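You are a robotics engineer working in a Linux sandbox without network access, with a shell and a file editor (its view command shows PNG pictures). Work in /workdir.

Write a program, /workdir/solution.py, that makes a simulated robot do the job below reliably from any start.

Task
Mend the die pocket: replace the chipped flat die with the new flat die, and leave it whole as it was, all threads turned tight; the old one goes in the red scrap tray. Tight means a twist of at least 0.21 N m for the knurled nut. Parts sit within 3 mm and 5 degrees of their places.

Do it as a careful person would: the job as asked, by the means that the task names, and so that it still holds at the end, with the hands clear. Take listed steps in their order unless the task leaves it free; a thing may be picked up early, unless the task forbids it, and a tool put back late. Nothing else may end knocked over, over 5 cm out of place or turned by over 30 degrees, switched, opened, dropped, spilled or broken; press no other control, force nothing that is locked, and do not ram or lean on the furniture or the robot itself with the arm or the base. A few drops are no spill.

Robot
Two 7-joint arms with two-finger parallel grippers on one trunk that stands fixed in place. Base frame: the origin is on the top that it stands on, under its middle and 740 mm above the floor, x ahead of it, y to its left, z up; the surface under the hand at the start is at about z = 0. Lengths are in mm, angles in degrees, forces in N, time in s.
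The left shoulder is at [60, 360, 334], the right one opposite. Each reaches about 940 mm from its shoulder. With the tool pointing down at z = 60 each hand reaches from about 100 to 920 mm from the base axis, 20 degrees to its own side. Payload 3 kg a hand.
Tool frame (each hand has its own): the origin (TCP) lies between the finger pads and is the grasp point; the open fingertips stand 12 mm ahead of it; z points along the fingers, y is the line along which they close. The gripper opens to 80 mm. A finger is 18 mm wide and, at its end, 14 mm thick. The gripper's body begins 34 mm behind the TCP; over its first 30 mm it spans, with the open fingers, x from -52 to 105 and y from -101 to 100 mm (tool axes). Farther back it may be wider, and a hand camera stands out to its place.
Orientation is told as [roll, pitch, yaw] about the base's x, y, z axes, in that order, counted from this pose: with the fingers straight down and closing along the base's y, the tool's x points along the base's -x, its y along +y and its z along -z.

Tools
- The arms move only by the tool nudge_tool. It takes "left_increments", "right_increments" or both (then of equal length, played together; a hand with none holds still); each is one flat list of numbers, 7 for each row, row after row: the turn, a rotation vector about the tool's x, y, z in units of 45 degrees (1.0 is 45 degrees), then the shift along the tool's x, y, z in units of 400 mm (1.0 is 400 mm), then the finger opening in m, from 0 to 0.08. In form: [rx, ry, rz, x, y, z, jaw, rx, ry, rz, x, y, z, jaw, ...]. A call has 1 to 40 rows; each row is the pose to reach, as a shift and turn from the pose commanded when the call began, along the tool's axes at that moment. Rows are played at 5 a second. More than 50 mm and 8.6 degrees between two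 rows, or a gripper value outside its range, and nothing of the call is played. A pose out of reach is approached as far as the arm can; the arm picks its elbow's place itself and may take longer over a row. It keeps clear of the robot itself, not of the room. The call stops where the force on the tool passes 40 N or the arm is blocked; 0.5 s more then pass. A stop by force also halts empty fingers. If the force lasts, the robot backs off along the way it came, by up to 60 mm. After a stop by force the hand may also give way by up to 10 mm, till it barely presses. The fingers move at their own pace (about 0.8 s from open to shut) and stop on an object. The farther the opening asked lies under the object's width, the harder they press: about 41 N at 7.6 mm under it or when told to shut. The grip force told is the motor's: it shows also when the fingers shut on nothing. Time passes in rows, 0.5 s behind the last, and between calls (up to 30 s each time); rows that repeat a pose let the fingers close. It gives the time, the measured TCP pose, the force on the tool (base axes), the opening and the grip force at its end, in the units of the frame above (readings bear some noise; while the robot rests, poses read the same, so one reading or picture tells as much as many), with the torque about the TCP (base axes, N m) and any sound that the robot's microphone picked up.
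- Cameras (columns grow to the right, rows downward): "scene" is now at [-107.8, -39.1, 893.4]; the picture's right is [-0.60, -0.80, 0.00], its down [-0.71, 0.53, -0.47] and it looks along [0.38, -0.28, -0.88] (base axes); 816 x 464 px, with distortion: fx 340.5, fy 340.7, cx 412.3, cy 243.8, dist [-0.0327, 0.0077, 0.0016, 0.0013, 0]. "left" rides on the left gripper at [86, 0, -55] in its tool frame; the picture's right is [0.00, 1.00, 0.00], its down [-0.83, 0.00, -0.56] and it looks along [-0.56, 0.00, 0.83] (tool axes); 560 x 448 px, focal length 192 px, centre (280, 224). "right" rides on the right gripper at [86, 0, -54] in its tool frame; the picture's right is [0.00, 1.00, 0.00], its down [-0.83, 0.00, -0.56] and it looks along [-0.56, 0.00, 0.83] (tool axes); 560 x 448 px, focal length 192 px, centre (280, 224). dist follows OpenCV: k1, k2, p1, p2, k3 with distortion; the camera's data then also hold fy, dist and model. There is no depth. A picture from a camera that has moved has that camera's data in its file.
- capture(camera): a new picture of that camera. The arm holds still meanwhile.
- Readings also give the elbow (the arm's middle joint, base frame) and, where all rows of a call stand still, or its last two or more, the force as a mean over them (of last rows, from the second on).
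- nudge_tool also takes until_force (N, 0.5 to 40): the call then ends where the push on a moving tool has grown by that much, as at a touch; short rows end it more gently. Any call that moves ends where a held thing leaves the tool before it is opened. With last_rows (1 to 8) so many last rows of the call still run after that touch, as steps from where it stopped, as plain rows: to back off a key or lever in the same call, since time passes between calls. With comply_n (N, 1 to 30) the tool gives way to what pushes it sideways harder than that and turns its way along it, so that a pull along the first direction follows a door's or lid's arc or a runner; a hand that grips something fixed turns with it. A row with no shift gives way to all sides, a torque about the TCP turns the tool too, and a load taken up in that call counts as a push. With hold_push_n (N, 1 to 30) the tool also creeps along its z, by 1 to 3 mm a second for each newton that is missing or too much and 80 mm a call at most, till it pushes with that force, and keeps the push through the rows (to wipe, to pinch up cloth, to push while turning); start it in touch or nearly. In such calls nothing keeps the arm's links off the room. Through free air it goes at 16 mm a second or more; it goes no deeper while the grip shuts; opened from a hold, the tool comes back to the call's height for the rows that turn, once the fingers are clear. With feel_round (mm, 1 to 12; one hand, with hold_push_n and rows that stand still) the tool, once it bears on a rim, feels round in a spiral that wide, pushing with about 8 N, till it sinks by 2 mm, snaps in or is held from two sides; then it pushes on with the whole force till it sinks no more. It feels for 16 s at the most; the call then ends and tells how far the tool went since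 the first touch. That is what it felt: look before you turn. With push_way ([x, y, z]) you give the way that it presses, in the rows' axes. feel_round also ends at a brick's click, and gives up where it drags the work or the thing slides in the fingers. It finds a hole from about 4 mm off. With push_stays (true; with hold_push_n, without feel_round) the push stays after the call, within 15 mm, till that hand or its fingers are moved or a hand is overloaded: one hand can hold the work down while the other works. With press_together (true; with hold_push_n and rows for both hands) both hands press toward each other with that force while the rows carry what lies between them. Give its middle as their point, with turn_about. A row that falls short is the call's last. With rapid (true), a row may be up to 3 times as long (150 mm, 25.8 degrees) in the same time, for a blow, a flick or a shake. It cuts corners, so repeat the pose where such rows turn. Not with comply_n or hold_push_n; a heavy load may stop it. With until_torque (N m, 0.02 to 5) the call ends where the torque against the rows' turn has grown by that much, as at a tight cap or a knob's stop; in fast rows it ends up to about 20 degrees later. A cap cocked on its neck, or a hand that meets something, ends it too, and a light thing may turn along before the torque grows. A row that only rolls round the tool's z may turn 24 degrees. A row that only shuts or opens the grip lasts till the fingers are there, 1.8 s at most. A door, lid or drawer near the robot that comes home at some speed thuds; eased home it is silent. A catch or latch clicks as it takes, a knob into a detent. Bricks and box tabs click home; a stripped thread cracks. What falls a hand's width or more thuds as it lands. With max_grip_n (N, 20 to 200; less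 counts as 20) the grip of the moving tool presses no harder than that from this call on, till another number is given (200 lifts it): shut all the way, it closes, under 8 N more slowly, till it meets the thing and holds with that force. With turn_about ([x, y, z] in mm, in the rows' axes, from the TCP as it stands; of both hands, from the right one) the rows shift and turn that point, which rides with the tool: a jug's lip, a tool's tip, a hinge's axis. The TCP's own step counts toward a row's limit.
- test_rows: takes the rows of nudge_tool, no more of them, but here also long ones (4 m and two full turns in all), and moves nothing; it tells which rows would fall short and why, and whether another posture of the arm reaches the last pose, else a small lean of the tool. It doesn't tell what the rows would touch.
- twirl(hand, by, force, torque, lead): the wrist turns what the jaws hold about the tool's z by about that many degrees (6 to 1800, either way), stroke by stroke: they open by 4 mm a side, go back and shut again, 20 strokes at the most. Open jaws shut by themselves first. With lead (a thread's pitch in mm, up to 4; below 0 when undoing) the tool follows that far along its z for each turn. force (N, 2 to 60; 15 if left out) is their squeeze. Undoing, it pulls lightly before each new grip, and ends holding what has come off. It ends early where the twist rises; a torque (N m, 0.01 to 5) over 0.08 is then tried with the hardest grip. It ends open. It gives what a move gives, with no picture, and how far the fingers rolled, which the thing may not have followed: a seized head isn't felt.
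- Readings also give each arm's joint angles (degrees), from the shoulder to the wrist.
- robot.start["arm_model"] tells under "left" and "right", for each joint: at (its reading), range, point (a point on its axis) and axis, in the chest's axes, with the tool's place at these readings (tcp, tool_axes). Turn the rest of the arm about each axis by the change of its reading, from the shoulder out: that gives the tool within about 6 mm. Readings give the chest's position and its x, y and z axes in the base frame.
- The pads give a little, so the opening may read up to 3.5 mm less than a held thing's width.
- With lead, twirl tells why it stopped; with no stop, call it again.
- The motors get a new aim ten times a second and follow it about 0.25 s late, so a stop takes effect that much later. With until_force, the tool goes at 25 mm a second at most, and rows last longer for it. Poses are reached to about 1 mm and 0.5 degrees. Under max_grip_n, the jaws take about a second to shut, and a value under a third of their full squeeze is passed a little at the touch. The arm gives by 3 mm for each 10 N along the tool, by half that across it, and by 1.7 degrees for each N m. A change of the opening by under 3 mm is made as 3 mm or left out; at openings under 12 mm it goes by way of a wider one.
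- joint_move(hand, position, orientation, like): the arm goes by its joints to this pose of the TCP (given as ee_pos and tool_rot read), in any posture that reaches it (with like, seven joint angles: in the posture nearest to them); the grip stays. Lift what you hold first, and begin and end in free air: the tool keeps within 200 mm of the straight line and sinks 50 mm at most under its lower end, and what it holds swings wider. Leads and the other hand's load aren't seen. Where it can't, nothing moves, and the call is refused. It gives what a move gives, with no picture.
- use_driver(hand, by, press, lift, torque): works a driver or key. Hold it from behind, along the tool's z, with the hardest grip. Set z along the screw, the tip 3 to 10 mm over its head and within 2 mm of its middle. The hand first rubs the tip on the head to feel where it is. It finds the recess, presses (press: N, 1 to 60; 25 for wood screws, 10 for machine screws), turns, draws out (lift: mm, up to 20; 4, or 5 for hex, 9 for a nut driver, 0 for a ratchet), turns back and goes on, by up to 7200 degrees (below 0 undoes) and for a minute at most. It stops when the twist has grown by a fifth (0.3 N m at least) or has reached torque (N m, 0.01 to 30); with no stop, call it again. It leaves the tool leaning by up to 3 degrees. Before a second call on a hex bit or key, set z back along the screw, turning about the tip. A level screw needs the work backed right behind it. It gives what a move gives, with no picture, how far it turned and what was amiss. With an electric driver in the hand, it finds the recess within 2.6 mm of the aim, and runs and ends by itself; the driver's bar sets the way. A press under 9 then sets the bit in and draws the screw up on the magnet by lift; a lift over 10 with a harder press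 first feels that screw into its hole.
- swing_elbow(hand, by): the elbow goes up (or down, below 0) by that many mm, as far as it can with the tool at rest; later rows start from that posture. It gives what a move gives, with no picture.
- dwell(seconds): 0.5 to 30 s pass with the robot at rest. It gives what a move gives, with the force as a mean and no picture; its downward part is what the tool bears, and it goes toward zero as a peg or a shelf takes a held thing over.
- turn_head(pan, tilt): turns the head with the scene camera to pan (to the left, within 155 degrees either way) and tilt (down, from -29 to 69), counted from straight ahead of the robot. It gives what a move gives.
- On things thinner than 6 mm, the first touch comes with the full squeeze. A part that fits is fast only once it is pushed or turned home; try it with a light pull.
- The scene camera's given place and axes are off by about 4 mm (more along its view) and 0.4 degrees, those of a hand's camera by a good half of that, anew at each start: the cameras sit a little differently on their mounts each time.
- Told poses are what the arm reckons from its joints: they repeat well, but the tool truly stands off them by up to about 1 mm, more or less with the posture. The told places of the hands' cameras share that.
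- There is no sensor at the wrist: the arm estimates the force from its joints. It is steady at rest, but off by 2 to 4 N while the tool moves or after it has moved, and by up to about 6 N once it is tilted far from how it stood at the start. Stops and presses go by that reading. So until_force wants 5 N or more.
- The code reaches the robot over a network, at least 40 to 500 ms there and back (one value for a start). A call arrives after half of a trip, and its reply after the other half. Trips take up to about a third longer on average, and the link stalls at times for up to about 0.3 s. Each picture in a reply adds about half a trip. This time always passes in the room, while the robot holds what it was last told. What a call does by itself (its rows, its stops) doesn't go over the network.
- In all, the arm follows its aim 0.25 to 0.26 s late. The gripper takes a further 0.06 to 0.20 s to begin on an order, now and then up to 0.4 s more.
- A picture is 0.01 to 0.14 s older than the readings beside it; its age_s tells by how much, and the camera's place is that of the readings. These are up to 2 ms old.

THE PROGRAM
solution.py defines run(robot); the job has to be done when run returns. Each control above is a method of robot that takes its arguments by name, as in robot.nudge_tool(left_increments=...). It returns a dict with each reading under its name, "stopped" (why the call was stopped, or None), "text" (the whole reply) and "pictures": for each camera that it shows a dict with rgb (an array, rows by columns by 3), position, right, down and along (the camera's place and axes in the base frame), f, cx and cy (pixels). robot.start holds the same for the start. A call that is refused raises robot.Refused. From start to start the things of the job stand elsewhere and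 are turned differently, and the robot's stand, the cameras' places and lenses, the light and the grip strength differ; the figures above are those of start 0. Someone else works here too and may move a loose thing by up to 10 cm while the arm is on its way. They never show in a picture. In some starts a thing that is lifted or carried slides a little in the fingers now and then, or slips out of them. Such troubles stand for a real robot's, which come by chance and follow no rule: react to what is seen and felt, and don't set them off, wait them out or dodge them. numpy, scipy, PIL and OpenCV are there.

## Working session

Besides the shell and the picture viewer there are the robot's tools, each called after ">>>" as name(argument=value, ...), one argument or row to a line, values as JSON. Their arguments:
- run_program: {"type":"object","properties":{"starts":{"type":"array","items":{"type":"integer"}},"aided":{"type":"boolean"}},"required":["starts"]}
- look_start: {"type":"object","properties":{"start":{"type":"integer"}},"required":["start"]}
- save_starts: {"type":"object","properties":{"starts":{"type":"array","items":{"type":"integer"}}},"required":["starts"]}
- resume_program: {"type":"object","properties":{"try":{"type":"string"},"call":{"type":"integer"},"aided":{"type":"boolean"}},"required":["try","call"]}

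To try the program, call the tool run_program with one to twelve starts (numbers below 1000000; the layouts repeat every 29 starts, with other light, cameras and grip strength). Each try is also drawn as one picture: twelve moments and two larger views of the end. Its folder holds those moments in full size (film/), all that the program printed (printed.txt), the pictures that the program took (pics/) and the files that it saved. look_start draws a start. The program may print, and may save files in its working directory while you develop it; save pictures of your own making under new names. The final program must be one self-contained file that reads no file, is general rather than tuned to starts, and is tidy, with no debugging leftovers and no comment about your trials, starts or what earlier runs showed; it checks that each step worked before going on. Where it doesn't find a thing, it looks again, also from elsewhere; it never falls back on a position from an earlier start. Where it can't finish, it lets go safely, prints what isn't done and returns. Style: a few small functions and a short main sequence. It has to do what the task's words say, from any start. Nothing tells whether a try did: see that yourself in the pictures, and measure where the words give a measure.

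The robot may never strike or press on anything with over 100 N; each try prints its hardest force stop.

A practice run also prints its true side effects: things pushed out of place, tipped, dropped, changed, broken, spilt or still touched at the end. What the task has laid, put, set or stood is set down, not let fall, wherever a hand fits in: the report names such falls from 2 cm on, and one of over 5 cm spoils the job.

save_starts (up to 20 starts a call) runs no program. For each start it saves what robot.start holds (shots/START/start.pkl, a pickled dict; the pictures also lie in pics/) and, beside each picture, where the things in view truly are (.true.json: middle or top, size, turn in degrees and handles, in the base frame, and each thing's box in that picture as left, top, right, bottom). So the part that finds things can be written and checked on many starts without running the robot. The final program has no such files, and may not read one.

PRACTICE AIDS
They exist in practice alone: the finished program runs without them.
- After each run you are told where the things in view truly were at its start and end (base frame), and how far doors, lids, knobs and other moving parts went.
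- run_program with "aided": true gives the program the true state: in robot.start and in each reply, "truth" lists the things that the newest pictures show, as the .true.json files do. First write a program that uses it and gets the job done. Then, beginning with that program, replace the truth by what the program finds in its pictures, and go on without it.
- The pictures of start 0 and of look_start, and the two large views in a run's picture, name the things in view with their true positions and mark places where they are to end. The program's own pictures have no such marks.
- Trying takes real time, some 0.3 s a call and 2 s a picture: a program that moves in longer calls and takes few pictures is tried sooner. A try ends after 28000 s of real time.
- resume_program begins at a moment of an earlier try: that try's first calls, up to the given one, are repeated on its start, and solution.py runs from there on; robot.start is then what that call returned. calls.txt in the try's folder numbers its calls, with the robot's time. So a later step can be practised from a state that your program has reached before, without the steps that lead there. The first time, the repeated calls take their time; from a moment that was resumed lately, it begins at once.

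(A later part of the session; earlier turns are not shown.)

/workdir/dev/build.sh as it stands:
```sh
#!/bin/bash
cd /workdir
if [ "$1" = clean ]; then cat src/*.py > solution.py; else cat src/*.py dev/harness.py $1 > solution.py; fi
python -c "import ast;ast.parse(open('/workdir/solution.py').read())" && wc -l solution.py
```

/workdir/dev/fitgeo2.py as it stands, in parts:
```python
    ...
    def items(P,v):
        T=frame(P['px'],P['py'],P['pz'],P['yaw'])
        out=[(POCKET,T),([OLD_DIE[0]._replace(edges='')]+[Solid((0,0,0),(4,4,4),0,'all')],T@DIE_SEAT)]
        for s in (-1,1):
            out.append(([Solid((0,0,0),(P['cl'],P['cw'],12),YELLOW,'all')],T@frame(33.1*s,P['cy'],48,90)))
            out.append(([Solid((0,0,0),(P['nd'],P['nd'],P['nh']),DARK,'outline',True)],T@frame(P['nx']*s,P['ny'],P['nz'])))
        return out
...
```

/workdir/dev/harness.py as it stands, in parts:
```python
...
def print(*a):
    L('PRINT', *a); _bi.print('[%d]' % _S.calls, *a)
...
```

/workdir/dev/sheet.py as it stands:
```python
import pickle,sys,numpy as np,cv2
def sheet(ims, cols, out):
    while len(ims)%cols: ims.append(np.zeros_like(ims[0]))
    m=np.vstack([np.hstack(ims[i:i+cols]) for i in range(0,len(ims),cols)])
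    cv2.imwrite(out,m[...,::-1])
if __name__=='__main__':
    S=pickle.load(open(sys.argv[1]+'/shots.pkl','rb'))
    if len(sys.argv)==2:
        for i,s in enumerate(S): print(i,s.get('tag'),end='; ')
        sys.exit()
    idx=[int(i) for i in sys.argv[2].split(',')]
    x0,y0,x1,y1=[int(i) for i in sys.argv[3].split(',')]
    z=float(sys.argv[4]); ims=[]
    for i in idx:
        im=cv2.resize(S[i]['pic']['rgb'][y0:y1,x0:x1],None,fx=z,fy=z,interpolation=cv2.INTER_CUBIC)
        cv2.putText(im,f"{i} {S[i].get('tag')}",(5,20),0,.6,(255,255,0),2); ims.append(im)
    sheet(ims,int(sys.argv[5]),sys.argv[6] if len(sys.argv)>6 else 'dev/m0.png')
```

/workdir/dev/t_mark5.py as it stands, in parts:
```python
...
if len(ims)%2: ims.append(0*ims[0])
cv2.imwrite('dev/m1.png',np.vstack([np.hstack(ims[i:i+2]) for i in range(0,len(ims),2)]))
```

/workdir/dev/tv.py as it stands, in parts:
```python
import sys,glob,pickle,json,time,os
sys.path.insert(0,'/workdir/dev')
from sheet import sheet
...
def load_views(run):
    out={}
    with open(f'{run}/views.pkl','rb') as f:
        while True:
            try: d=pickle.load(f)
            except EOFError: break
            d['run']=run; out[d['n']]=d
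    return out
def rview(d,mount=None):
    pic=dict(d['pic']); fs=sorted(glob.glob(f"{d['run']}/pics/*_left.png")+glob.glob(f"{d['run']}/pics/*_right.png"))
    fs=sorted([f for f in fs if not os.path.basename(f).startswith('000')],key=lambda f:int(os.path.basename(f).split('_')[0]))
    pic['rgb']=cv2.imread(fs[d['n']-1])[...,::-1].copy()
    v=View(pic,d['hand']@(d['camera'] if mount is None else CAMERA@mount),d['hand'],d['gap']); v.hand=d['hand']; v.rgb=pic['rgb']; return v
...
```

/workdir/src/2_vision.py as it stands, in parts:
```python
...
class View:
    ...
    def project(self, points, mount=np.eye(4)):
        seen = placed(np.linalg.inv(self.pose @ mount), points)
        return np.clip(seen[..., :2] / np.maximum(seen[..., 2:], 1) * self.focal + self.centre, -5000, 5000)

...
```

>>> run_program(
  starts=[7001,7002,7003,7004,7005,7006,7007,7008,7009,7010,7011,7012],
)

```text
start 7001: the program ran to its end; ended at 872 s after 519 calls; force stops 0; side effects: none; picture: runs/046_start7001/film.png
truly, at the start (base frame, mm): die pocket middle [276.0, -87.0, 37.0], turned -161.0 degrees; flat die middle [102.0, -171.0, 17.0], turned 158.0 degrees; die clamp middle [313.0, -92.0, 56.0], turned -161.0 degrees; die clamp middle [250.0, -113.0, 56.0], turned -161.0 degrees; knurled nut middle [313.0, -91.0, 70.0], turned -161.0 degrees; knurled nut middle [250.0, -112.0, 70.0], turned -161.0 degrees; chipped flat die middle [274.0, -81.0, 33.0], turned -161.0 degrees; red scrap tray top [350.0, 130.0, 4.0], turned -90.0 degrees; leaflet middle [538.0, -48.0, 133.0], turned -93.0 degrees; job card middle [610.0, 320.0, 0.0], turned -103.0 degrees; leaflet middle [891.0, -120.0, 133.0], turned 90.0 degrees; scrap tray middle [350.0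, 130.0, 15.0], turned -90.0 degrees
truly, at the end (base frame, mm): die pocket middle [275.0, -87.0, 37.0], turned -162.0 degrees; flat die middle [273.0, -81.0, 33.0], turned -162.0 degrees; die clamp middle [312.0, -93.0, 56.0], turned -161.0 degrees; die clamp middle [249.0, -113.0, 56.0], turned -162.0 degrees; knurled nut middle [312.0, -92.0, 70.0], turned 101.0 degrees; knurled nut middle [249.0, -112.0, 70.0], turned 109.0 degrees; chipped flat die middle [353.0, 130.0, 21.0], turned -89.0 degrees; red scrap tray top [350.0, 130.0, 4.0], turned -90.0 degrees
The die pocket is mended.

start 7002: the program ran to its end; ended at 854 s after 499 calls; force stops 0; side effects: none; picture: runs/046_start7002/film.png
truly, at the start (base frame, mm): die pocket middle [308.0, -77.0, 37.0], turned -54.0 degrees; flat die middle [116.0, -179.0, 17.0], turned -119.0 degrees; die clamp middle [303.0, -40.0, 56.0], turned -54.0 degrees; die clamp middle [341.0, -93.0, 56.0], turned -54.0 degrees; knurled nut middle [302.0, -40.0, 70.0], turned -54.0 degrees; knurled nut middle [341.0, -94.0, 70.0], turned -54.0 degrees; chipped flat die middle [303.0, -80.0, 33.0], turned -54.0 degrees; red scrap tray top [350.0, 130.0, 4.0], turned -90.0 degrees; job card middle [610.0, 320.0, 0.0], turned -103.0 degrees; leaflet middle [555.0, -189.0, 133.0], turned -78.0 degrees; scrap tray middle [350.0, 130.0, 15.0], turned -90.0 degrees; leaflet middle [891.0, -120.0, 133.0], turned 90.0 degrees
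truly, at the end (base frame, mm): die pocket middle [308.0, -76.0, 37.0], turned -56.0 degrees; flat die middle [302.0, -80.0, 33.0], turned -56.0 degrees; die clamp middle [303.0, -40.0, 56.0], turned -56.0 degrees; die clamp middle [340.0, -94.0, 56.0], turned -56.0 degrees; knurled nut middle [302.0, -40.0, 70.0], turned -158.0 degrees; knurled nut middle [339.0, -95.0, 70.0], turned -156.0 degrees; chipped flat die middle [352.0, 129.0, 21.0], turned -90.0 degrees; red scrap tray top [350.0, 130.0, 4.0], turned -90.0 degrees
The die pocket is mended.

start 7003: the program ran to its end; ended at 1170 s after 737 calls; force stops 0; side effects: none; picture: runs/046_start7003/film.png
truly, at the start (base frame, mm): die pocket middle [276.0, 0.0, 37.0], turned -138.0 degrees; flat die middle [187.0, -292.0, 17.0], turned 127.0 degrees; die clamp middle [311.0, 10.0, 56.0], turned -138.0 degrees; die clamp middle [263.0, -35.0, 56.0], turned -138.0 degrees; knurled nut middle [311.0, 11.0, 70.0], turned -138.0 degrees; knurled nut middle [262.0, -34.0, 70.0], turned -138.0 degrees; chipped flat die middle [272.0, 5.0, 33.0], turned -138.0 degrees; red scrap tray top [400.0, 180.0, 4.0], turned -90.0 degrees; leaflet middle [591.0, 64.0, 133.0], turned -98.0 degrees; job card middle [660.0, 370.0, 0.0], turned -103.0 degrees; scrap tray middle [400.0, 180.0, 15.0], turned -90.0 degrees; leaflet middle [941.0, -70.0, 133.0], turned 90.0 degrees
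truly, at the end (base frame, mm): die pocket middle [273.0, 0.0, 37.0], turned -141.0 degrees; flat die middle [269.0, 5.0, 33.0], turned -141.0 degrees; die clamp middle [309.0, 8.0, 56.0], turned -140.0 degrees; die clamp middle [259.0, -34.0, 56.0], turned -140.0 degrees; knurled nut middle [309.0, 9.0, 70.0], turned 126.0 degrees; knurled nut middle [258.0, -33.0, 70.0], turned 138.0 degrees; chipped flat die middle [403.0, 180.0, 21.0], turned -90.0 degrees; red scrap tray top [400.0, 180.0, 4.0], turned -90.0 degrees
Trying again: the hand does not get there.
The die pocket is mended.

start 7004: the program ran to its end; ended at 892 s after 493 calls; force stops 0; side effects: none; picture: runs/046_start7004/film.png
truly, at the start (base frame, mm): die pocket middle [314.0, -75.0, 37.0], turned -115.0 degrees; flat die middle [166.0, -71.0, 17.0], turned -87.0 degrees; die clamp middle [344.0, -52.0, 56.0], turned -115.0 degrees; die clamp middle [316.0, -112.0, 56.0], turned -115.0 degrees; knurled nut middle [343.0, -51.0, 70.0], turned -115.0 degrees; knurled nut middle [315.0, -111.0, 70.0], turned -115.0 degrees; chipped flat die middle [309.0, -72.0, 33.0], turned -115.0 degrees; red scrap tray top [350.0, 180.0, 4.0], turned -90.0 degrees; leaflet middle [540.0, -154.0, 133.0], turned -85.0 degrees; scrap tray middle [350.0, 180.0, 15.0], turned -90.0 degrees; job card middle [610.0, 370.0, 0.0], turned -103.0 degrees
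truly, at the end (base frame, mm): die pocket middle [316.0, -71.0, 37.0], turned -116.0 degrees; flat die middle [310.0, -68.0, 33.0], turned -115.0 degrees; die clamp middle [345.0, -49.0, 56.0], turned -116.0 degrees; die clamp middle [317.0, -108.0, 56.0], turned -115.0 degrees; knurled nut middle [344.0, -48.0, 70.0], turned 159.0 degrees; knurled nut middle [316.0, -107.0, 70.0], turned 166.0 degrees; chipped flat die middle [352.0, 180.0, 21.0], turned -90.0 degrees; red scrap tray top [350.0, 180.0, 4.0], turned -90.0 degrees
The die pocket is mended.

start 7005: the program ran to its end; ended at 916 s after 487 calls; force stops 0; side effects: none; picture: runs/046_start7005/film.png
truly, at the start (base frame, mm): die pocket middle [279.0, -132.0, 37.0], turned -47.0 degrees; flat die middle [337.0, -326.0, 17.0], turned 89.0 degrees; die clamp middle [269.0, -97.0, 56.0], turned -47.0 degrees; die clamp middle [314.0, -145.0, 56.0], turned -47.0 degrees; knurled nut middle [268.0, -97.0, 70.0], turned -47.0 degrees; knurled nut middle [313.0, -146.0, 70.0], turned -47.0 degrees; chipped flat die middle [275.0, -137.0, 33.0], turned -47.0 degrees; red scrap tray top [330.0, 52.0, 4.0], turned -11.0 degrees; leaflet middle [634.0, -157.0, 133.0], turned -91.0 degrees; scrap tray middle [330.0, 52.0, 15.0], turned -11.0 degrees; job card middle [660.0, 370.0, 0.0], turned -103.0 degrees; leaflet middle [941.0, -70.0, 133.0], turned 90.0 degrees
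truly, at the end (base frame, mm): die pocket middle [273.0, -128.0, 37.0], turned -48.0 degrees; flat die middle [269.0, -132.0, 33.0], turned -48.0 degrees; die clamp middle [264.0, -93.0, 56.0], turned -48.0 degrees; die clamp middle [308.0, -141.0, 56.0], turned -50.0 degrees; knurled nut middle [263.0, -93.0, 70.0], turned -143.0 degrees; knurled nut middle [307.0, -142.0, 70.0], turned -127.0 degrees; chipped flat die middle [331.0, 52.0, 21.0], turned -11.0 degrees; red scrap tray top [330.0, 52.0, 4.0], turned -11.0 degrees
The die pocket is mended.

start 7006: the program ran to its end; ended at 1346 s after 730 calls; force stops 0; side effects: none; picture: runs/046_start7006/film.png
truly, at the start (base frame, mm): die pocket middle [466.0, -286.0, 37.0], turned -82.0 degrees; flat die middle [237.0, -194.0, 17.0], turned 2.0 degrees; die clamp middle [478.0, -251.0, 56.0], turned -82.0 degrees; die clamp middle [487.0, -316.0, 56.0], turned -82.0 degrees; knurled nut middle [477.0, -251.0, 70.0], turned -82.0 degrees; knurled nut middle [486.0, -316.0, 70.0], turned -82.0 degrees; chipped flat die middle [460.0, -287.0, 33.0], turned -82.0 degrees; red scrap tray top [278.0, -46.0, 4.0], turned -138.0 degrees; leaflet middle [647.0, -124.0, 133.0], turned -91.0 degrees; scrap tray middle [278.0, -46.0, 15.0], turned -138.0 degrees
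truly, at the end (base frame, mm): die pocket middle [464.0, -286.0, 37.0], turned -83.0 degrees; flat die middle [458.0, -287.0, 33.0], turned -83.0 degrees; die clamp middle [477.0, -251.0, 56.0], turned -82.0 degrees; die clamp middle [485.0, -316.0, 56.0], turned -83.0 degrees; knurled nut middle [476.0, -251.0, 70.0], turned 139.0 degrees; knurled nut middle [484.0, -317.0, 70.0], turned 174.0 degrees; chipped flat die middle [278.0, -46.0, 21.0], turned -138.0 degrees; red scrap tray top [278.0, -46.0, 4.0], turned -138.0 degrees
Trying again: the clamp slipped out of the fingers.
The die pocket is mended.

start 7007: the program ran to its end; ended at 1132 s after 527 calls; force stops 1, the hardest at 40 N; side effects: none; picture: runs/046_start7007/film.png
truly, at the start (base frame, mm): die pocket middle [222.0, 3.0, 37.0], turned -103.0 degrees; flat die middle [80.0, -178.0, 17.0], turned 2.0 degrees; die clamp middle [246.0, 31.0, 56.0], turned -103.0 degrees; die clamp middle [232.0, -33.0, 56.0], turned -103.0 degrees; knurled nut middle [245.0, 32.0, 70.0], turned -103.0 degrees; knurled nut middle [231.0, -33.0, 70.0], turned -103.0 degrees; chipped flat die middle [216.0, 4.0, 33.0], turned -103.0 degrees; red scrap tray top [400.0, 180.0, 4.0], turned -90.0 degrees; leaflet middle [661.0, -83.0, 133.0], turned -91.0 degrees; job card middle [660.0, 370.0, 0.0], turned -103.0 degrees; scrap tray middle [400.0, 180.0, 15.0], turned -90.0 degrees
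truly, at the end (base frame, mm): die pocket middle [222.0, -3.0, 37.0], turned -107.0 degrees; flat die middle [216.0, -1.0, 33.0], turned -107.0 degrees; die clamp middle [247.0, 24.0, 56.0], turned -107.0 degrees; die clamp middle [229.0, -40.0, 56.0], turned -105.0 degrees; knurled nut middle [246.0, 24.0, 70.0], turned 162.0 degrees; knurled nut middle [228.0, -39.0, 70.0], turned 160.0 degrees; chipped flat die middle [400.0, 181.0, 21.0], turned -90.0 degrees; red scrap tray top [400.0, 180.0, 4.0], turned -90.0 degrees
Trying again: stopped in row 2 (right hand): the force on the tool passed its limit at 40 N (the readings are from after the stop); the commanded pose is now the measured one.
The die pocket is mended.

start 7008: the program ran to its end; ended at 872 s after 477 calls; force stops 0; side effects: none; picture: runs/046_start7008/film.png
truly, at the start (base frame, mm): die pocket middle [438.0, -118.0, 37.0], turned -147.0 degrees; flat die middle [287.0, -205.0, 17.0], turned -156.0 degrees; die clamp middle [475.0, -114.0, 56.0], turned -147.0 degrees; die clamp middle [420.0, -150.0, 56.0], turned -147.0 degrees; knurled nut middle [475.0, -113.0, 70.0], turned -147.0 degrees; knurled nut middle [419.0, -149.0, 70.0], turned -147.0 degrees; chipped flat die middle [435.0, -113.0, 33.0], turned -147.0 degrees; red scrap tray top [400.0, 130.0, 4.0], turned -90.0 degrees; leaflet middle [644.0, -44.0, 133.0], turned -89.0 degrees; scrap tray middle [400.0, 130.0, 15.0], turned -90.0 degrees; job card middle [660.0, 320.0, 0.0], turned -103.0 degrees
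truly, at the end (base frame, mm): die pocket middle [438.0, -118.0, 37.0], turned -148.0 degrees; flat die middle [434.0, -112.0, 33.0], turned -148.0 degrees; die clamp middle [475.0, -115.0, 56.0], turned -148.0 degrees; die clamp middle [419.0, -150.0, 56.0], turned -148.0 degrees; knurled nut middle [474.0, -114.0, 70.0], turned 119.0 degrees; knurled nut middle [418.0, -149.0, 70.0], turned 120.0 degrees; chipped flat die middle [401.0, 130.0, 21.0], turned -90.0 degrees; red scrap tray top [400.0, 130.0, 4.0], turned -90.0 degrees
The die pocket is mended.

start 7009: the program ran to its end; ended at 981 s after 559 calls; force stops 0; side effects: none; picture: runs/046_start7009/film.png
truly, at the start (base frame, mm): die pocket middle [192.0, -110.0, 37.0], turned -123.0 degrees; flat die middle [369.0, -200.0, 17.0], turned -81.0 degrees; die clamp middle [224.0, -91.0, 56.0], turned -123.0 degrees; die clamp middle [188.0, -147.0, 56.0], turned -123.0 degrees; knurled nut middle [223.0, -91.0, 70.0], turned -123.0 degrees; knurled nut middle [187.0, -146.0, 70.0], turned -123.0 degrees; chipped flat die middle [186.0, -107.0, 33.0], turned -123.0 degrees; red scrap tray top [400.0, 80.0, 4.0], turned -90.0 degrees; leaflet middle [572.0, -240.0, 133.0], turned -80.0 degrees; scrap tray middle [400.0, 80.0, 15.0], turned -90.0 degrees; job card middle [660.0, 270.0, 0.0], turned -103.0 degrees
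truly, at the end (base frame, mm): die pocket middle [192.0, -108.0, 37.0], turned -123.0 degrees; flat die middle [186.0, -105.0, 33.0], turned -123.0 degrees; die clamp middle [224.0, -89.0, 56.0], turned -124.0 degrees; die clamp middle [188.0, -145.0, 56.0], turned -125.0 degrees; knurled nut middle [223.0, -89.0, 70.0], turned 129.0 degrees; knurled nut middle [187.0, -144.0, 70.0], turned 85.0 degrees; chipped flat die middle [401.0, 80.0, 21.0], turned -90.0 degrees; red scrap tray top [400.0, 80.0, 4.0], turned -90.0 degrees
Trying again: the nut slipped out of the fingers.
Trying again: the nut does not come free.
The die pocket is mended.

start 7010: the program ran to its end; ended at 865 s after 507 calls; force stops 1, the hardest at 40 N; side effects: none; picture: runs/046_start7010/film.png
truly, at the start (base frame, mm): die pocket middle [200.0, -127.0, 37.0], turned -112.0 degrees; flat die middle [336.0, -127.0, 17.0], turned -25.0 degrees; die clamp middle [228.0, -102.0, 56.0], turned -112.0 degrees; die clamp middle [204.0, -164.0, 56.0], turned -112.0 degrees; knurled nut middle [228.0, -102.0, 70.0], turned -112.0 degrees; knurled nut middle [203.0, -163.0, 70.0], turned -112.0 degrees; chipped flat die middle [195.0, -124.0, 33.0], turned -112.0 degrees; red scrap tray top [400.0, 180.0, 4.0], turned -90.0 degrees; leaflet middle [609.0, -98.0, 133.0], turned -103.0 degrees; scrap tray middle [400.0, 180.0, 15.0], turned -90.0 degrees; leaflet middle [941.0, -70.0, 133.0], turned 90.0 degrees; job card middle [660.0, 370.0, 0.0], turned -103.0 degrees
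truly, at the end (base frame, mm): die pocket middle [201.0, -124.0, 37.0], turned -114.0 degrees; flat die middle [195.0, -121.0, 33.0], turned -114.0 degrees; die clamp middle [230.0, -100.0, 56.0], turned -114.0 degrees; die clamp middle [204.0, -161.0, 56.0], turned -114.0 degrees; knurled nut middle [229.0, -100.0, 70.0], turned 156.0 degrees; knurled nut middle [203.0, -160.0, 70.0], turned 140.0 degrees; chipped flat die middle [402.0, 180.0, 21.0], turned -90.0 degrees; red scrap tray top [400.0, 180.0, 4.0], turned -90.0 degrees
Trying again: stopped in row 3 (left hand): the force on the tool passed its limit at 40 N (the readings are from after the stop); the commanded pose is now the measured one.
The die pocket is mended.

start 7011: the program ran to its end; ended at 981 s after 561 calls; force stops 0; side effects: none; picture: runs/046_start7011/film.png
truly, at the start (base frame, mm): die pocket middle [215.0, -186.0, 37.0], turned -95.0 degrees; flat die middle [324.0, -475.0, 17.0], turned -77.0 degrees; die clamp middle [234.0, -154.0, 56.0], turned -95.0 degrees; die clamp middle [229.0, -220.0, 56.0], turned -95.0 degrees; knurled nut middle [233.0, -154.0, 70.0], turned -95.0 degrees; knurled nut middle [228.0, -220.0, 70.0], turned -95.0 degrees; chipped flat die middle [209.0, -185.0, 33.0], turned -95.0 degrees; red scrap tray top [400.0, 80.0, 4.0], turned -90.0 degrees; leaflet middle [571.0, -137.0, 133.0], turned -91.0 degrees; scrap tray middle [400.0, 80.0, 15.0], turned -90.0 degrees
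truly, at the end (base frame, mm): die pocket middle [216.0, -186.0, 37.0], turned -96.0 degrees; flat die middle [210.0, -186.0, 33.0], turned -96.0 degrees; die clamp middle [236.0, -155.0, 56.0], turned -96.0 degrees; die clamp middle [230.0, -220.0, 56.0], turned -97.0 degrees; knurled nut middle [235.0, -155.0, 70.0], turned 178.0 degrees; knurled nut middle [229.0, -221.0, 70.0], turned -162.0 degrees; chipped flat die middle [401.0, 81.0, 21.0], turned -90.0 degrees; red scrap tray top [400.0, 80.0, 4.0], turned -90.0 degrees
The die pocket is mended.

start 7012: the program ran to its end; ended at 883 s after 554 calls; force stops 0; side effects: none; picture: runs/046_start7012/film.png
truly, at the start (base frame, mm): die pocket middle [392.0, -119.0, 37.0], turned -157.0 degrees; flat die middle [142.0, -6.0, 17.0], turned -136.0 degrees; die clamp middle [429.0, -121.0, 56.0], turned -157.0 degrees; die clamp middle [368.0, -147.0, 56.0], turned -157.0 degrees; knurled nut middle [428.0, -120.0, 70.0], turned -157.0 degrees; knurled nut middle [368.0, -146.0, 70.0], turned -157.0 degrees; chipped flat die middle [389.0, -113.0, 33.0], turned -157.0 degrees; red scrap tray top [400.0, 180.0, 4.0], turned -90.0 degrees; leaflet middle [619.0, -182.0, 133.0], turned -97.0 degrees; scrap tray middle [400.0, 180.0, 15.0], turned -90.0 degrees; job card middle [660.0, 370.0, 0.0], turned -103.0 degrees
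truly, at the end (base frame, mm): die pocket middle [389.0, -120.0, 37.0], turned -160.0 degrees; flat die middle [386.0, -114.0, 33.0], turned -160.0 degrees; die clamp middle [426.0, -124.0, 56.0], turned -160.0 degrees; die clamp middle [363.0, -147.0, 56.0], turned -158.0 degrees; knurled nut middle [425.0, -123.0, 70.0], turned 79.0 degrees; knurled nut middle [363.0, -146.0, 70.0], turned 80.0 degrees; chipped flat die middle [402.0, 181.0, 21.0], turned -89.0 degrees; red scrap tray top [400.0, 180.0, 4.0], turned -90.0 degrees
Trying again: the clamp slipped out of the fingers.
Trying again: the nut slipped out of the fingers.
The die pocket is mended.
```

```bash
cd /workdir && cat > /tmp/c.py <<'E'
import sys; sys.path.insert(0,'/workdir/dev')
from tv import *
ims=[]; seen=0
for r in sorted(glob.glob('runs/0[34]*'),reverse=True):
    if not os.path.exists(r+'/views.pkl'): continue
    D=load_views(r)
    if not D: continue
    last=D[max(D)]; fl=[t for t in last['truth'] if t['name']=='die clamp' and t.get('tilt',0)>150]
    if not fl: continue
    print(r,[(t['centre'],t['yaw'],t['tilt']) for t in last['truth'] if t['name']=='die clamp'])
    for want in (True,False):
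        for n,d in D.items():
            t=[t for t in d['truth'] if t['name']=='die clamp' and (t.get('tilt',0)>170 if want else t.get('tilt',9)<3) and t['centre'][2]<8 and np.linalg.norm(d['hand'][:3,3]-t['centre'])<16]
            if t and d['gap']>35 and len(ims)<8:
                v=rview(d); c=v.project(np.array([t[0]['centre']],float))[0].astype(int)
                im=cv2.resize(v.rgb[c[1]-70:c[1]+70,c[0]-55:c[0]+55],None,fx=2,fy=2,interpolation=cv2.INTER_CUBIC); cv2.putText(im,'flipped' if want else 'upright',(3,14),0,.5,(255,255,255),1); ims.append(im); break
ims=ims[:len(ims)//4*4]
cv2.imwrite('dev/m1.png',np.vstack([np.hstack(ims[i:i+4]) for i in range(0,len(ims),4)])[...,::-1])
E
python /tmp/c.py; ls runs/046_start7006 | head; cat runs/046_start7006/printed.txt
```

```text
runs/038_start54 [([286.0, -59.0, 56.0], -62.0, 0), ([317.0, -116.0, 56.0], 119.0, 180)]
runs/038_start51 [([236.0, -154.0, 56.0], -96.0, 0), ([229.0, -219.0, 56.0], 84.0, 180)]
runs/038_start42 [([302.0, -38.0, 56.0], 125.0, 180), ([340.0, -91.0, 56.0], -55.0, 0)]
runs/038_start36 [([160.0, 59.0, 6.0], -150.0, 0), ([506.0, 352.0, 7.0], -138.0, 180)]
runs/038_start33 [([204.0, -40.0, 56.0], -138.0, 0), ([155.0, -84.0, 56.0], 42.0, 180)]
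runs/038_start28 [([342.0, -167.0, 6.0], -145.0, 0), ([306.0, -167.0, 6.0], -159.0, 180)]
runs/036_start62 [([204.0, -36.0, 56.0], 41.0, 180), ([155.0, -79.0, 56.0], -138.0, 0)]
runs/036_start24 [([110.0, -100.0, 56.0], 83.0, 180), ([102.0, -165.0, 56.0], -97.0, 0)]
runs/035_start61 [([340.0, -116.0, 56.0], -39.0, 0), ([392.0, -158.0, 56.0], 141.0, 180)]
runs/035_start42 [([304.0, -39.0, 56.0], 126.0, 180), ([342.0, -93.0, 56.0], -51.0, 0)]
calls.txt
film
film.png
pics
printed.txt
solution.py
Trying again: the clamp slipped out of the fingers.
The die pocket is mended.
```

View /workdir/dev/m1.png

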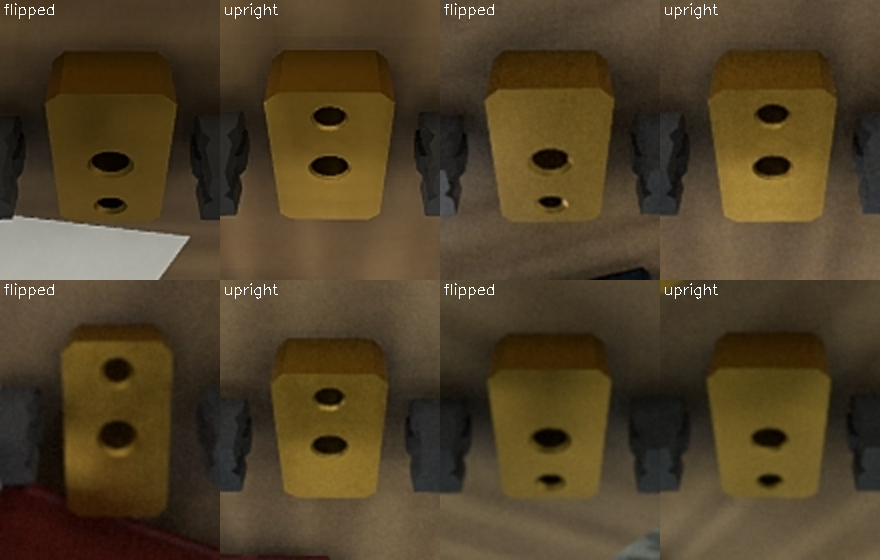

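>>> run_program(
  starts=[7013,7014,7015,7016,7017,7018,7019,7020,7021,7022,7023,7024],
)

```text
start 7013: the program ran to its end; ended at 1034 s after 538 calls; force stops 0; side effects: none; picture: runs/047_start7013/film.png
truly, at the start (base frame, mm): die pocket middle [89.0, -133.0, 37.0], turned -95.0 degrees; flat die middle [333.0, -121.0, 17.0], turned -157.0 degrees; die clamp middle [109.0, -102.0, 56.0], turned -95.0 degrees; die clamp middle [102.0, -168.0, 56.0], turned -95.0 degrees; knurled nut middle [108.0, -102.0, 70.0], turned -95.0 degrees; knurled nut middle [101.0, -168.0, 70.0], turned -95.0 degrees; chipped flat die middle [83.0, -133.0, 33.0], turned -95.0 degrees; red scrap tray top [350.0, 130.0, 4.0], turned -90.0 degrees; leaflet middle [548.0, -12.0, 133.0], turned -96.0 degrees; leaflet middle [891.0, -120.0, 133.0], turned 90.0 degrees
truly, at the end (base frame, mm): die pocket middle [84.0, -125.0, 37.0], turned -97.0 degrees; flat die middle [79.0, -125.0, 33.0], turned -97.0 degrees; die clamp middle [105.0, -94.0, 56.0], turned -98.0 degrees; die clamp middle [98.0, -160.0, 56.0], turned -97.0 degrees; knurled nut middle [104.0, -95.0, 70.0], turned 152.0 degrees; knurled nut middle [96.0, -160.0, 70.0], turned 139.0 degrees; chipped flat die middle [352.0, 131.0, 21.0], turned -90.0 degrees; red scrap tray top [350.0, 130.0, 4.0], turned -90.0 degrees
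The die pocket is mended.

start 7014: the program ran to its end; ended at 940 s after 539 calls; force stops 0; side effects: none; picture: runs/047_start7014/film.png
truly, at the start (base frame, mm): die pocket middle [287.0, -99.0, 37.0], turned -61.0 degrees; flat die middle [364.0, -335.0, 17.0], turned 106.0 degrees; die clamp middle [286.0, -62.0, 56.0], turned -61.0 degrees; die clamp middle [318.0, -119.0, 56.0], turned -61.0 degrees; knurled nut middle [285.0, -62.0, 70.0], turned -61.0 degrees; knurled nut middle [317.0, -120.0, 70.0], turned -61.0 degrees; chipped flat die middle [282.0, -102.0, 33.0], turned -61.0 degrees; red scrap tray top [350.0, 130.0, 4.0], turned -90.0 degrees; leaflet middle [550.0, -44.0, 133.0], turned -94.0 degrees; job card middle [610.0, 320.0, 0.0], turned -103.0 degrees; scrap tray middle [350.0, 130.0, 15.0], turned -90.0 degrees; leaflet middle [891.0, -120.0, 133.0], turned 90.0 degrees
truly, at the end (base frame, mm): die pocket middle [287.0, -96.0, 37.0], turned -60.0 degrees; flat die middle [282.0, -99.0, 33.0], turned -60.0 degrees; die clamp middle [285.0, -58.0, 56.0], turned -60.0 degrees; die clamp middle [318.0, -116.0, 56.0], turned -60.0 degrees; knurled nut middle [284.0, -59.0, 70.0], turned -137.0 degrees; knurled nut middle [317.0, -117.0, 70.0], turned -111.0 degrees; chipped flat die middle [353.0, 130.0, 21.0], turned -90.0 degrees; red scrap tray top [350.0, 130.0, 4.0], turned -90.0 degrees
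Trying again: the nut slipped out of the fingers.
Trying again: the chipped die slipped out of the fingers.
The die pocket is mended.

start 7015: the program ran to its end; ended at 844 s after 549 calls; force stops 0; side effects: none; picture: runs/047_start7015/film.png
truly, at the start (base frame, mm): die pocket middle [209.0, -135.0, 37.0], turned -91.0 degrees; flat die middle [382.0, -118.0, 17.0], turned -38.0 degrees; die clamp middle [226.0, -103.0, 56.0], turned -91.0 degrees; die clamp middle [225.0, -169.0, 56.0], turned -91.0 degrees; knurled nut middle [225.0, -103.0, 70.0], turned -91.0 degrees; knurled nut middle [224.0, -168.0, 70.0], turned -91.0 degrees; chipped flat die middle [203.0, -135.0, 33.0], turned -91.0 degrees; red scrap tray top [400.0, 180.0, 4.0], turned -90.0 degrees; leaflet middle [571.0, -144.0, 133.0], turned -85.0 degrees; scrap tray middle [400.0, 180.0, 15.0], turned -90.0 degrees; leaflet middle [941.0, -70.0, 133.0], turned 90.0 degrees; job card middle [660.0, 370.0, 0.0], turned -103.0 degrees
truly, at the end (base frame, mm): die pocket middle [207.0, -130.0, 37.0], turned -91.0 degrees; flat die middle [201.0, -129.0, 33.0], turned -91.0 degrees; die clamp middle [225.0, -97.0, 56.0], turned -91.0 degrees; die clamp middle [224.0, -163.0, 56.0], turned -91.0 degrees; knurled nut middle [224.0, -97.0, 70.0], turned 175.0 degrees; knurled nut middle [222.0, -163.0, 70.0], turned 128.0 degrees; chipped flat die middle [403.0, 180.0, 21.0], turned -90.0 degrees; red scrap tray top [400.0, 180.0, 4.0], turned -90.0 degrees
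Trying again: the clamp slipped out of the fingers.
Trying again: the clamp slipped out of the fingers.
The die pocket is mended.

start 7016: the program ran to its end; ended at 827 s after 512 calls; force stops 0; side effects: none; picture: runs/047_start7016/film.png
truly, at the start (base frame, mm): die pocket middle [323.0, -301.0, 37.0], turned -137.0 degrees; flat die middle [152.0, -181.0, 17.0], turned -69.0 degrees; die clamp middle [358.0, -290.0, 56.0], turned -137.0 degrees; die clamp middle [310.0, -336.0, 56.0], turned -137.0 degrees; knurled nut middle [358.0, -290.0, 70.0], turned -137.0 degrees; knurled nut middle [309.0, -335.0, 70.0], turned -137.0 degrees; chipped flat die middle [318.0, -296.0, 33.0], turned -137.0 degrees; red scrap tray top [350.0, 80.0, 4.0], turned -90.0 degrees; leaflet middle [558.0, -117.0, 133.0], turned -95.0 degrees; leaflet middle [891.0, -170.0, 133.0], turned 90.0 degrees; scrap tray middle [350.0, 80.0, 15.0], turned -90.0 degrees
truly, at the end (base frame, mm): die pocket middle [323.0, -299.0, 37.0], turned -139.0 degrees; flat die middle [318.0, -295.0, 33.0], turned -138.0 degrees; die clamp middle [358.0, -290.0, 56.0], turned -138.0 degrees; die clamp middle [309.0, -334.0, 56.0], turned -139.0 degrees; knurled nut middle [358.0, -290.0, 70.0], turned 117.0 degrees; knurled nut middle [309.0, -333.0, 70.0], turned 142.0 degrees; chipped flat die middle [352.0, 80.0, 21.0], turned -90.0 degrees; red scrap tray top [350.0, 80.0, 4.0], turned -90.0 degrees
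Trying again: the hand does not get there.
The die pocket is mended.

start 7017: the program ran to its end; ended at 1390 s after 1005 calls; force stops 1, the hardest at 40 N; side effects: none; picture: runs/047_start7017/film.png
truly, at the start (base frame, mm): die pocket middle [181.0, -90.0, 37.0], turned -121.0 degrees; flat die middle [65.0, -240.0, 17.0], turned -20.0 degrees; die clamp middle [212.0, -70.0, 56.0], turned -121.0 degrees; die clamp middle [178.0, -127.0, 56.0], turned -121.0 degrees; knurled nut middle [211.0, -70.0, 70.0], turned -121.0 degrees; knurled nut middle [178.0, -127.0, 70.0], turned -121.0 degrees; chipped flat die middle [175.0, -87.0, 33.0], turned -121.0 degrees; red scrap tray top [300.0, 130.0, 4.0], turned -90.0 degrees; leaflet middle [543.0, -13.0, 133.0], turned -95.0 degrees; leaflet middle [841.0, -120.0, 133.0], turned 90.0 degrees; job card middle [820.0, -560.0, 0.0], turned 77.0 degrees; job card middle [560.0, 320.0, 0.0], turned -103.0 degrees; scrap tray middle [300.0, 130.0, 15.0], turned -90.0 degrees
truly, at the end (base frame, mm): die pocket middle [181.0, -88.0, 37.0], turned -121.0 degrees; flat die middle [175.0, -85.0, 33.0], turned -121.0 degrees; die clamp middle [212.0, -69.0, 56.0], turned -121.0 degrees; die clamp middle [179.0, -125.0, 56.0], turned -121.0 degrees; knurled nut middle [212.0, -68.0, 70.0], turned 147.0 degrees; knurled nut middle [178.0, -125.0, 70.0], turned -123.0 degrees; chipped flat die middle [300.0, 130.0, 21.0], turned -89.0 degrees; red scrap tray top [300.0, 130.0, 4.0], turned -90.0 degrees
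Trying again: the hand does not get there.
Trying again: stopped in row 18 (left hand): the force on the tool passed its limit at 40 N (the readings are from after the stop); the commanded pose is now the measured one.
Trying again: the clamp does not go down into its place.
Trying again: the clamp is not between the fingers.
The die pocket is mended.

start 7018: the program ran to its end; ended at 826 s after 502 calls; force stops 0; side effects: none; picture: runs/047_start7018/film.png
truly, at the start (base frame, mm): die pocket middle [224.0, -115.0, 37.0], turned -142.0 degrees; flat die middle [226.0, -327.0, 17.0], turned -12.0 degrees; die clamp middle [260.0, -108.0, 56.0], turned -142.0 degrees; die clamp middle [208.0, -149.0, 56.0], turned -142.0 degrees; knurled nut middle [259.0, -107.0, 70.0], turned -142.0 degrees; knurled nut middle [208.0, -148.0, 70.0], turned -142.0 degrees; chipped flat die middle [220.0, -110.0, 33.0], turned -142.0 degrees; red scrap tray top [400.0, 80.0, 4.0], turned -90.0 degrees; leaflet middle [642.0, -68.0, 133.0], turned -95.0 degrees; scrap tray middle [400.0, 80.0, 15.0], turned -90.0 degrees; job card middle [660.0, 270.0, 0.0], turned -103.0 degrees
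truly, at the end (base frame, mm): die pocket middle [224.0, -114.0, 37.0], turned -142.0 degrees; flat die middle [220.0, -108.0, 33.0], turned -142.0 degrees; die clamp middle [260.0, -107.0, 56.0], turned -142.0 degrees; die clamp middle [209.0, -148.0, 56.0], turned -142.0 degrees; knurled nut middle [260.0, -106.0, 70.0], turned 125.0 degrees; knurled nut middle [208.0, -147.0, 70.0], turned 123.0 degrees; chipped flat die middle [402.0, 80.0, 21.0], turned -90.0 degrees; red scrap tray top [400.0, 80.0, 4.0], turned -90.0 degrees
The die pocket is mended.

start 7019: the program ran to its end; ended at 1100 s after 569 calls; force stops 0; side effects: none; picture: runs/047_start7019/film.png
truly, at the start (base frame, mm): die pocket middle [317.0, -166.0, 37.0], turned -62.0 degrees; flat die middle [178.0, -145.0, 17.0], turned -66.0 degrees; die clamp middle [317.0, -129.0, 56.0], turned -62.0 degrees; die clamp middle [348.0, -187.0, 56.0], turned -62.0 degrees; knurled nut middle [316.0, -129.0, 70.0], turned -62.0 degrees; knurled nut middle [347.0, -188.0, 70.0], turned -62.0 degrees; chipped flat die middle [312.0, -169.0, 33.0], turned -62.0 degrees; red scrap tray top [350.0, 80.0, 4.0], turned -90.0 degrees; leaflet middle [551.0, -181.0, 133.0], turned -97.0 degrees; scrap tray middle [350.0, 80.0, 15.0], turned -90.0 degrees; job card middle [610.0, 270.0, 0.0], turned -103.0 degrees
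truly, at the end (base frame, mm): die pocket middle [318.0, -164.0, 37.0], turned -63.0 degrees; flat die middle [312.0, -167.0, 33.0], turned -63.0 degrees; die clamp middle [318.0, -127.0, 56.0], turned -63.0 degrees; die clamp middle [348.0, -186.0, 56.0], turned -63.0 degrees; knurled nut middle [317.0, -127.0, 70.0], turned -136.0 degrees; knurled nut middle [347.0, -186.0, 70.0], turned -148.0 degrees; chipped flat die middle [352.0, 80.0, 21.0], turned -90.0 degrees; red scrap tray top [350.0, 80.0, 4.0], turned -90.0 degrees
Trying again: the clamp slipped out of the fingers.
The die pocket is mended.

start 7020: the program ran to its end; ended at 815 s after 500 calls; force stops 0; side effects: none; picture: runs/047_start7020/film.png
truly, at the start (base frame, mm): die pocket middle [318.0, -126.0, 37.0], turned -40.0 degrees; flat die middle [319.0, -303.0, 17.0], turned 129.0 degrees; die clamp middle [304.0, -92.0, 56.0], turned -40.0 degrees; die clamp middle [355.0, -134.0, 56.0], turned -40.0 degrees; knurled nut middle [303.0, -93.0, 70.0], turned -40.0 degrees; knurled nut middle [354.0, -135.0, 70.0], turned -40.0 degrees; chipped flat die middle [315.0, -131.0, 33.0], turned -40.0 degrees; red scrap tray top [400.0, 130.0, 4.0], turned -90.0 degrees; leaflet middle [631.0, -172.0, 133.0], turned -94.0 degrees; job card middle [660.0, 320.0, 0.0], turned -103.0 degrees; scrap tray middle [400.0, 130.0, 15.0], turned -90.0 degrees
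truly, at the end (base frame, mm): die pocket middle [318.0, -127.0, 37.0], turned -40.0 degrees; flat die middle [314.0, -131.0, 33.0], turned -40.0 degrees; die clamp middle [304.0, -92.0, 56.0], turned -40.0 degrees; die clamp middle [354.0, -135.0, 56.0], turned -41.0 degrees; knurled nut middle [304.0, -93.0, 70.0], turned -155.0 degrees; knurled nut middle [354.0, -136.0, 70.0], turned -170.0 degrees; chipped flat die middle [402.0, 131.0, 21.0], turned -90.0 degrees; red scrap tray top [400.0, 130.0, 4.0], turned -90.0 degrees
The die pocket is mended.

start 7021: the program ran to its end; ended at 931 s after 507 calls; force stops 0; side effects: none; picture: runs/047_start7021/film.png
truly, at the start (base frame, mm): die pocket middle [356.0, -151.0, 37.0], turned -38.0 degrees; flat die middle [150.0, -94.0, 17.0], turned 87.0 degrees; die clamp middle [340.0, -117.0, 56.0], turned -38.0 degrees; die clamp middle [392.0, -158.0, 56.0], turned -38.0 degrees; knurled nut middle [340.0, -118.0, 70.0], turned -38.0 degrees; knurled nut middle [392.0, -159.0, 70.0], turned -38.0 degrees; chipped flat die middle [352.0, -156.0, 33.0], turned -38.0 degrees; red scrap tray top [350.0, 130.0, 4.0], turned -90.0 degrees; leaflet middle [561.0, -67.0, 133.0], turned -91.0 degrees; job card middle [610.0, 320.0, 0.0], turned -103.0 degrees; scrap tray middle [350.0, 130.0, 15.0], turned -90.0 degrees; leaflet middle [891.0, -120.0, 133.0], turned 90.0 degrees
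truly, at the end (base frame, mm): die pocket middle [354.0, -150.0, 37.0], turned -39.0 degrees; flat die middle [350.0, -156.0, 33.0], turned -39.0 degrees; die clamp middle [339.0, -116.0, 56.0], turned -38.0 degrees; die clamp middle [390.0, -158.0, 56.0], turned -39.0 degrees; knurled nut middle [339.0, -117.0, 70.0], turned -159.0 degrees; knurled nut middle [390.0, -159.0, 70.0], turned 176.0 degrees; chipped flat die middle [350.0, 130.0, 21.0], turned -90.0 degrees; red scrap tray top [350.0, 130.0, 4.0], turned -90.0 degrees
The die pocket is mended.

start 7022: the program ran to its end; ended at 904 s after 510 calls; force stops 1, the hardest at 40 N; side effects: none; picture: runs/047_start7022/film.png
truly, at the start (base frame, mm): die pocket middle [167.0, -51.0, 37.0], turned -137.0 degrees; flat die middle [159.0, -226.0, 17.0], turned -85.0 degrees; die clamp middle [202.0, -40.0, 56.0], turned -137.0 degrees; die clamp middle [154.0, -86.0, 56.0], turned -137.0 degrees; knurled nut middle [202.0, -40.0, 70.0], turned -137.0 degrees; knurled nut middle [154.0, -85.0, 70.0], turned -137.0 degrees; chipped flat die middle [162.0, -46.0, 33.0], turned -137.0 degrees; red scrap tray top [350.0, 180.0, 4.0], turned -90.0 degrees; leaflet middle [533.0, -59.0, 133.0], turned -86.0 degrees; job card middle [610.0, 370.0, 0.0], turned -103.0 degrees; scrap tray middle [350.0, 180.0, 15.0], turned -90.0 degrees; leaflet middle [891.0, -70.0, 133.0], turned 90.0 degrees
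truly, at the end (base frame, mm): die pocket middle [169.0, -46.0, 37.0], turned -139.0 degrees; flat die middle [165.0, -42.0, 33.0], turned -139.0 degrees; die clamp middle [205.0, -38.0, 56.0], turned -138.0 degrees; die clamp middle [156.0, -81.0, 56.0], turned -139.0 degrees; knurled nut middle [204.0, -37.0, 70.0], turned 125.0 degrees; knurled nut middle [155.0, -80.0, 70.0], turned 103.0 degrees; chipped flat die middle [352.0, 179.0, 21.0], turned -90.0 degrees; red scrap tray top [350.0, 180.0, 4.0], turned -90.0 degrees
Trying again: stopped in row 3 (left hand): the force on the tool passed its limit at 40 N (the readings are from after the stop); the commanded pose is now the measured one.
The die pocket is mended.

start 7023: the program ran to its end; ended at 799 s after 490 calls; force stops 0; side effects: none; picture: runs/047_start7023/film.png
truly, at the start (base frame, mm): die pocket middle [330.0, -93.0, 37.0], turned 132.0 degrees; flat die middle [264.0, 75.0, 17.0], turned 102.0 degrees; die clamp middle [340.0, -129.0, 56.0], turned 132.0 degrees; die clamp middle [296.0, -80.0, 56.0], turned 132.0 degrees; knurled nut middle [340.0, -128.0, 70.0], turned 132.0 degrees; knurled nut middle [296.0, -79.0, 70.0], turned 132.0 degrees; chipped flat die middle [335.0, -89.0, 33.0], turned 132.0 degrees; red scrap tray top [114.0, -132.0, 4.0], turned -75.0 degrees
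truly, at the end (base frame, mm): die pocket middle [328.0, -95.0, 37.0], turned 130.0 degrees; flat die middle [333.0, -91.0, 33.0], turned 130.0 degrees; die clamp middle [336.0, -131.0, 56.0], turned 130.0 degrees; die clamp middle [294.0, -81.0, 56.0], turned 130.0 degrees; knurled nut middle [337.0, -131.0, 70.0], turned 26.0 degrees; knurled nut middle [295.0, -80.0, 70.0], turned 15.0 degrees; chipped flat die middle [106.0, -110.0, 21.0], turned 105.0 degrees; red scrap tray top [114.0, -130.0, 4.0], turned -75.0 degrees
The die pocket is mended.

start 7024: the program ran to its end; ended at 1075 s after 497 calls; force stops 0; side effects: none; picture: runs/047_start7024/film.png
truly, at the start (base frame, mm): die pocket middle [317.0, -73.0, 37.0], turned -40.0 degrees; flat die middle [448.0, -219.0, 17.0], turned -180.0 degrees; die clamp middle [303.0, -38.0, 56.0], turned -40.0 degrees; die clamp middle [353.0, -81.0, 56.0], turned -40.0 degrees; knurled nut middle [303.0, -39.0, 70.0], turned -40.0 degrees; knurled nut middle [353.0, -82.0, 70.0], turned -40.0 degrees; chipped flat die middle [313.0, -77.0, 33.0], turned -40.0 degrees; red scrap tray top [400.0, 180.0, 4.0], turned -90.0 degrees; job card middle [660.0, 370.0, 0.0], turned -103.0 degrees; leaflet middle [588.0, 39.0, 133.0], turned -96.0 degrees; scrap tray middle [400.0, 180.0, 15.0], turned -90.0 degrees
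truly, at the end (base frame, mm): die pocket middle [318.0, -74.0, 37.0], turned -43.0 degrees; flat die middle [313.0, -78.0, 33.0], turned -43.0 degrees; die clamp middle [305.0, -39.0, 56.0], turned -42.0 degrees; die clamp middle [353.0, -83.0, 56.0], turned -43.0 degrees; knurled nut middle [304.0, -40.0, 70.0], turned -154.0 degrees; knurled nut middle [353.0, -85.0, 70.0], turned -144.0 degrees; chipped flat die middle [400.0, 181.0, 21.0], turned -89.0 degrees; red scrap tray top [400.0, 180.0, 4.0], turned -90.0 degrees
The die pocket is mended.
```

```bash
cd /workdir && cp solution.py /tmp/final_v1.py && cp -r src /tmp/src_final1 && cat runs/047_start7017/printed.txt | cut -c1-120; grep -v "test_rows\|nudge_tool$\|capture$" runs/047_start7017/calls.txt | head -20; ls runs/047_start7017/pics | grep -c png
```

```text
Trying again: the hand does not get there.
Trying again: stopped in row 18 (left hand): the force on the tool passed its limit at 40 N (the readings are from after
Trying again: the clamp does not go down into its place.
Trying again: the clamp is not between the fingers.
The die pocket is mended.
7 17.3 s turn_head
55 105.1 s turn_head
113 215.0 s joint_move
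119 225.8 s turn_head
900 1179.1 s twirl
904 1197.0 s twirl
972 1332.4 s twirl
976 1350.2 s twirl
133
```

View /workdir/runs/047_start7017/film.png

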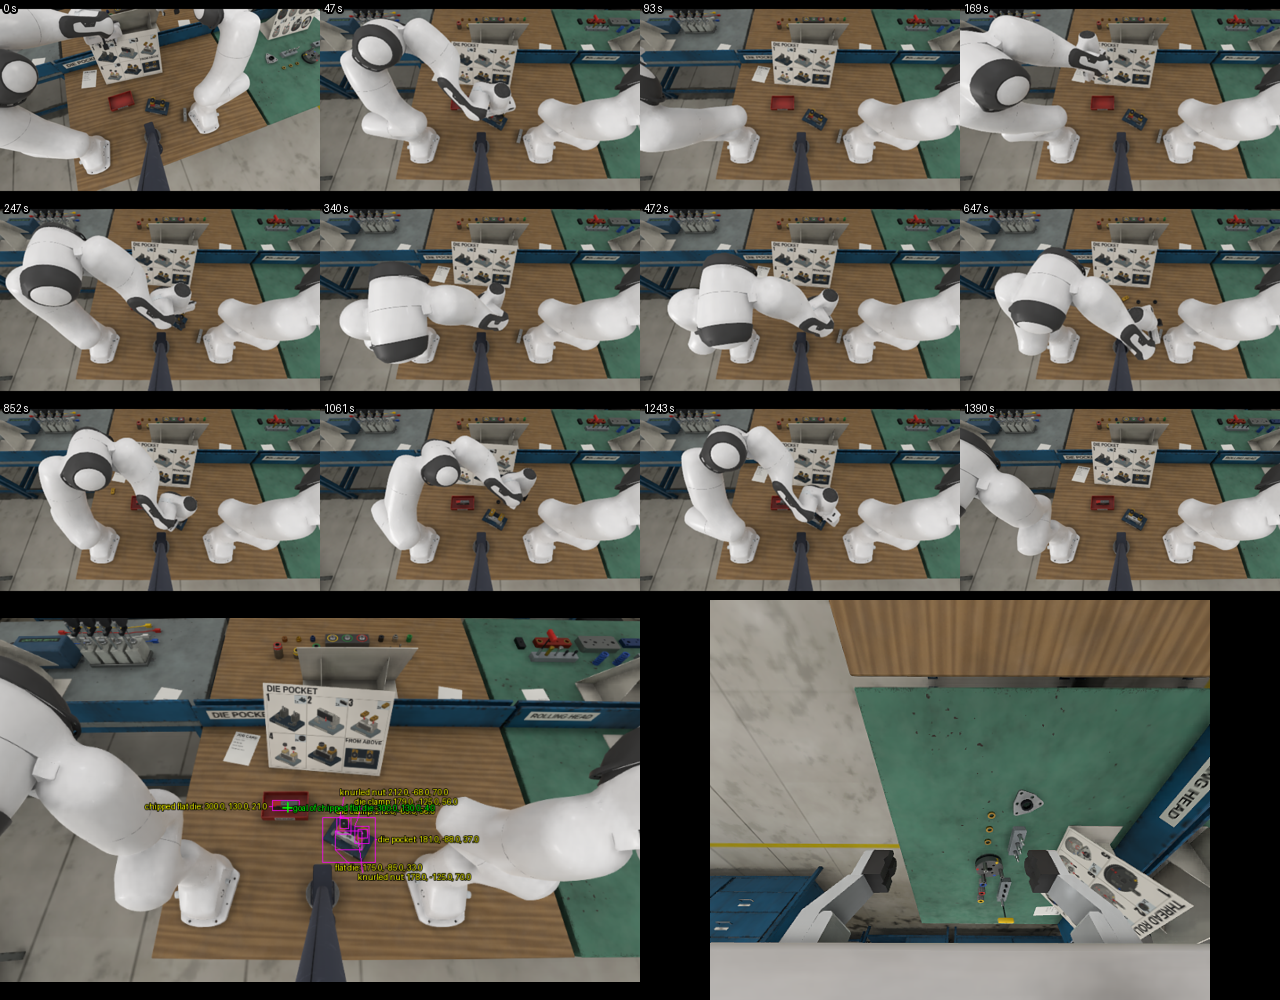

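```bash
cd /workdir && dev/build.sh
```

```text
1409 solution.py
```

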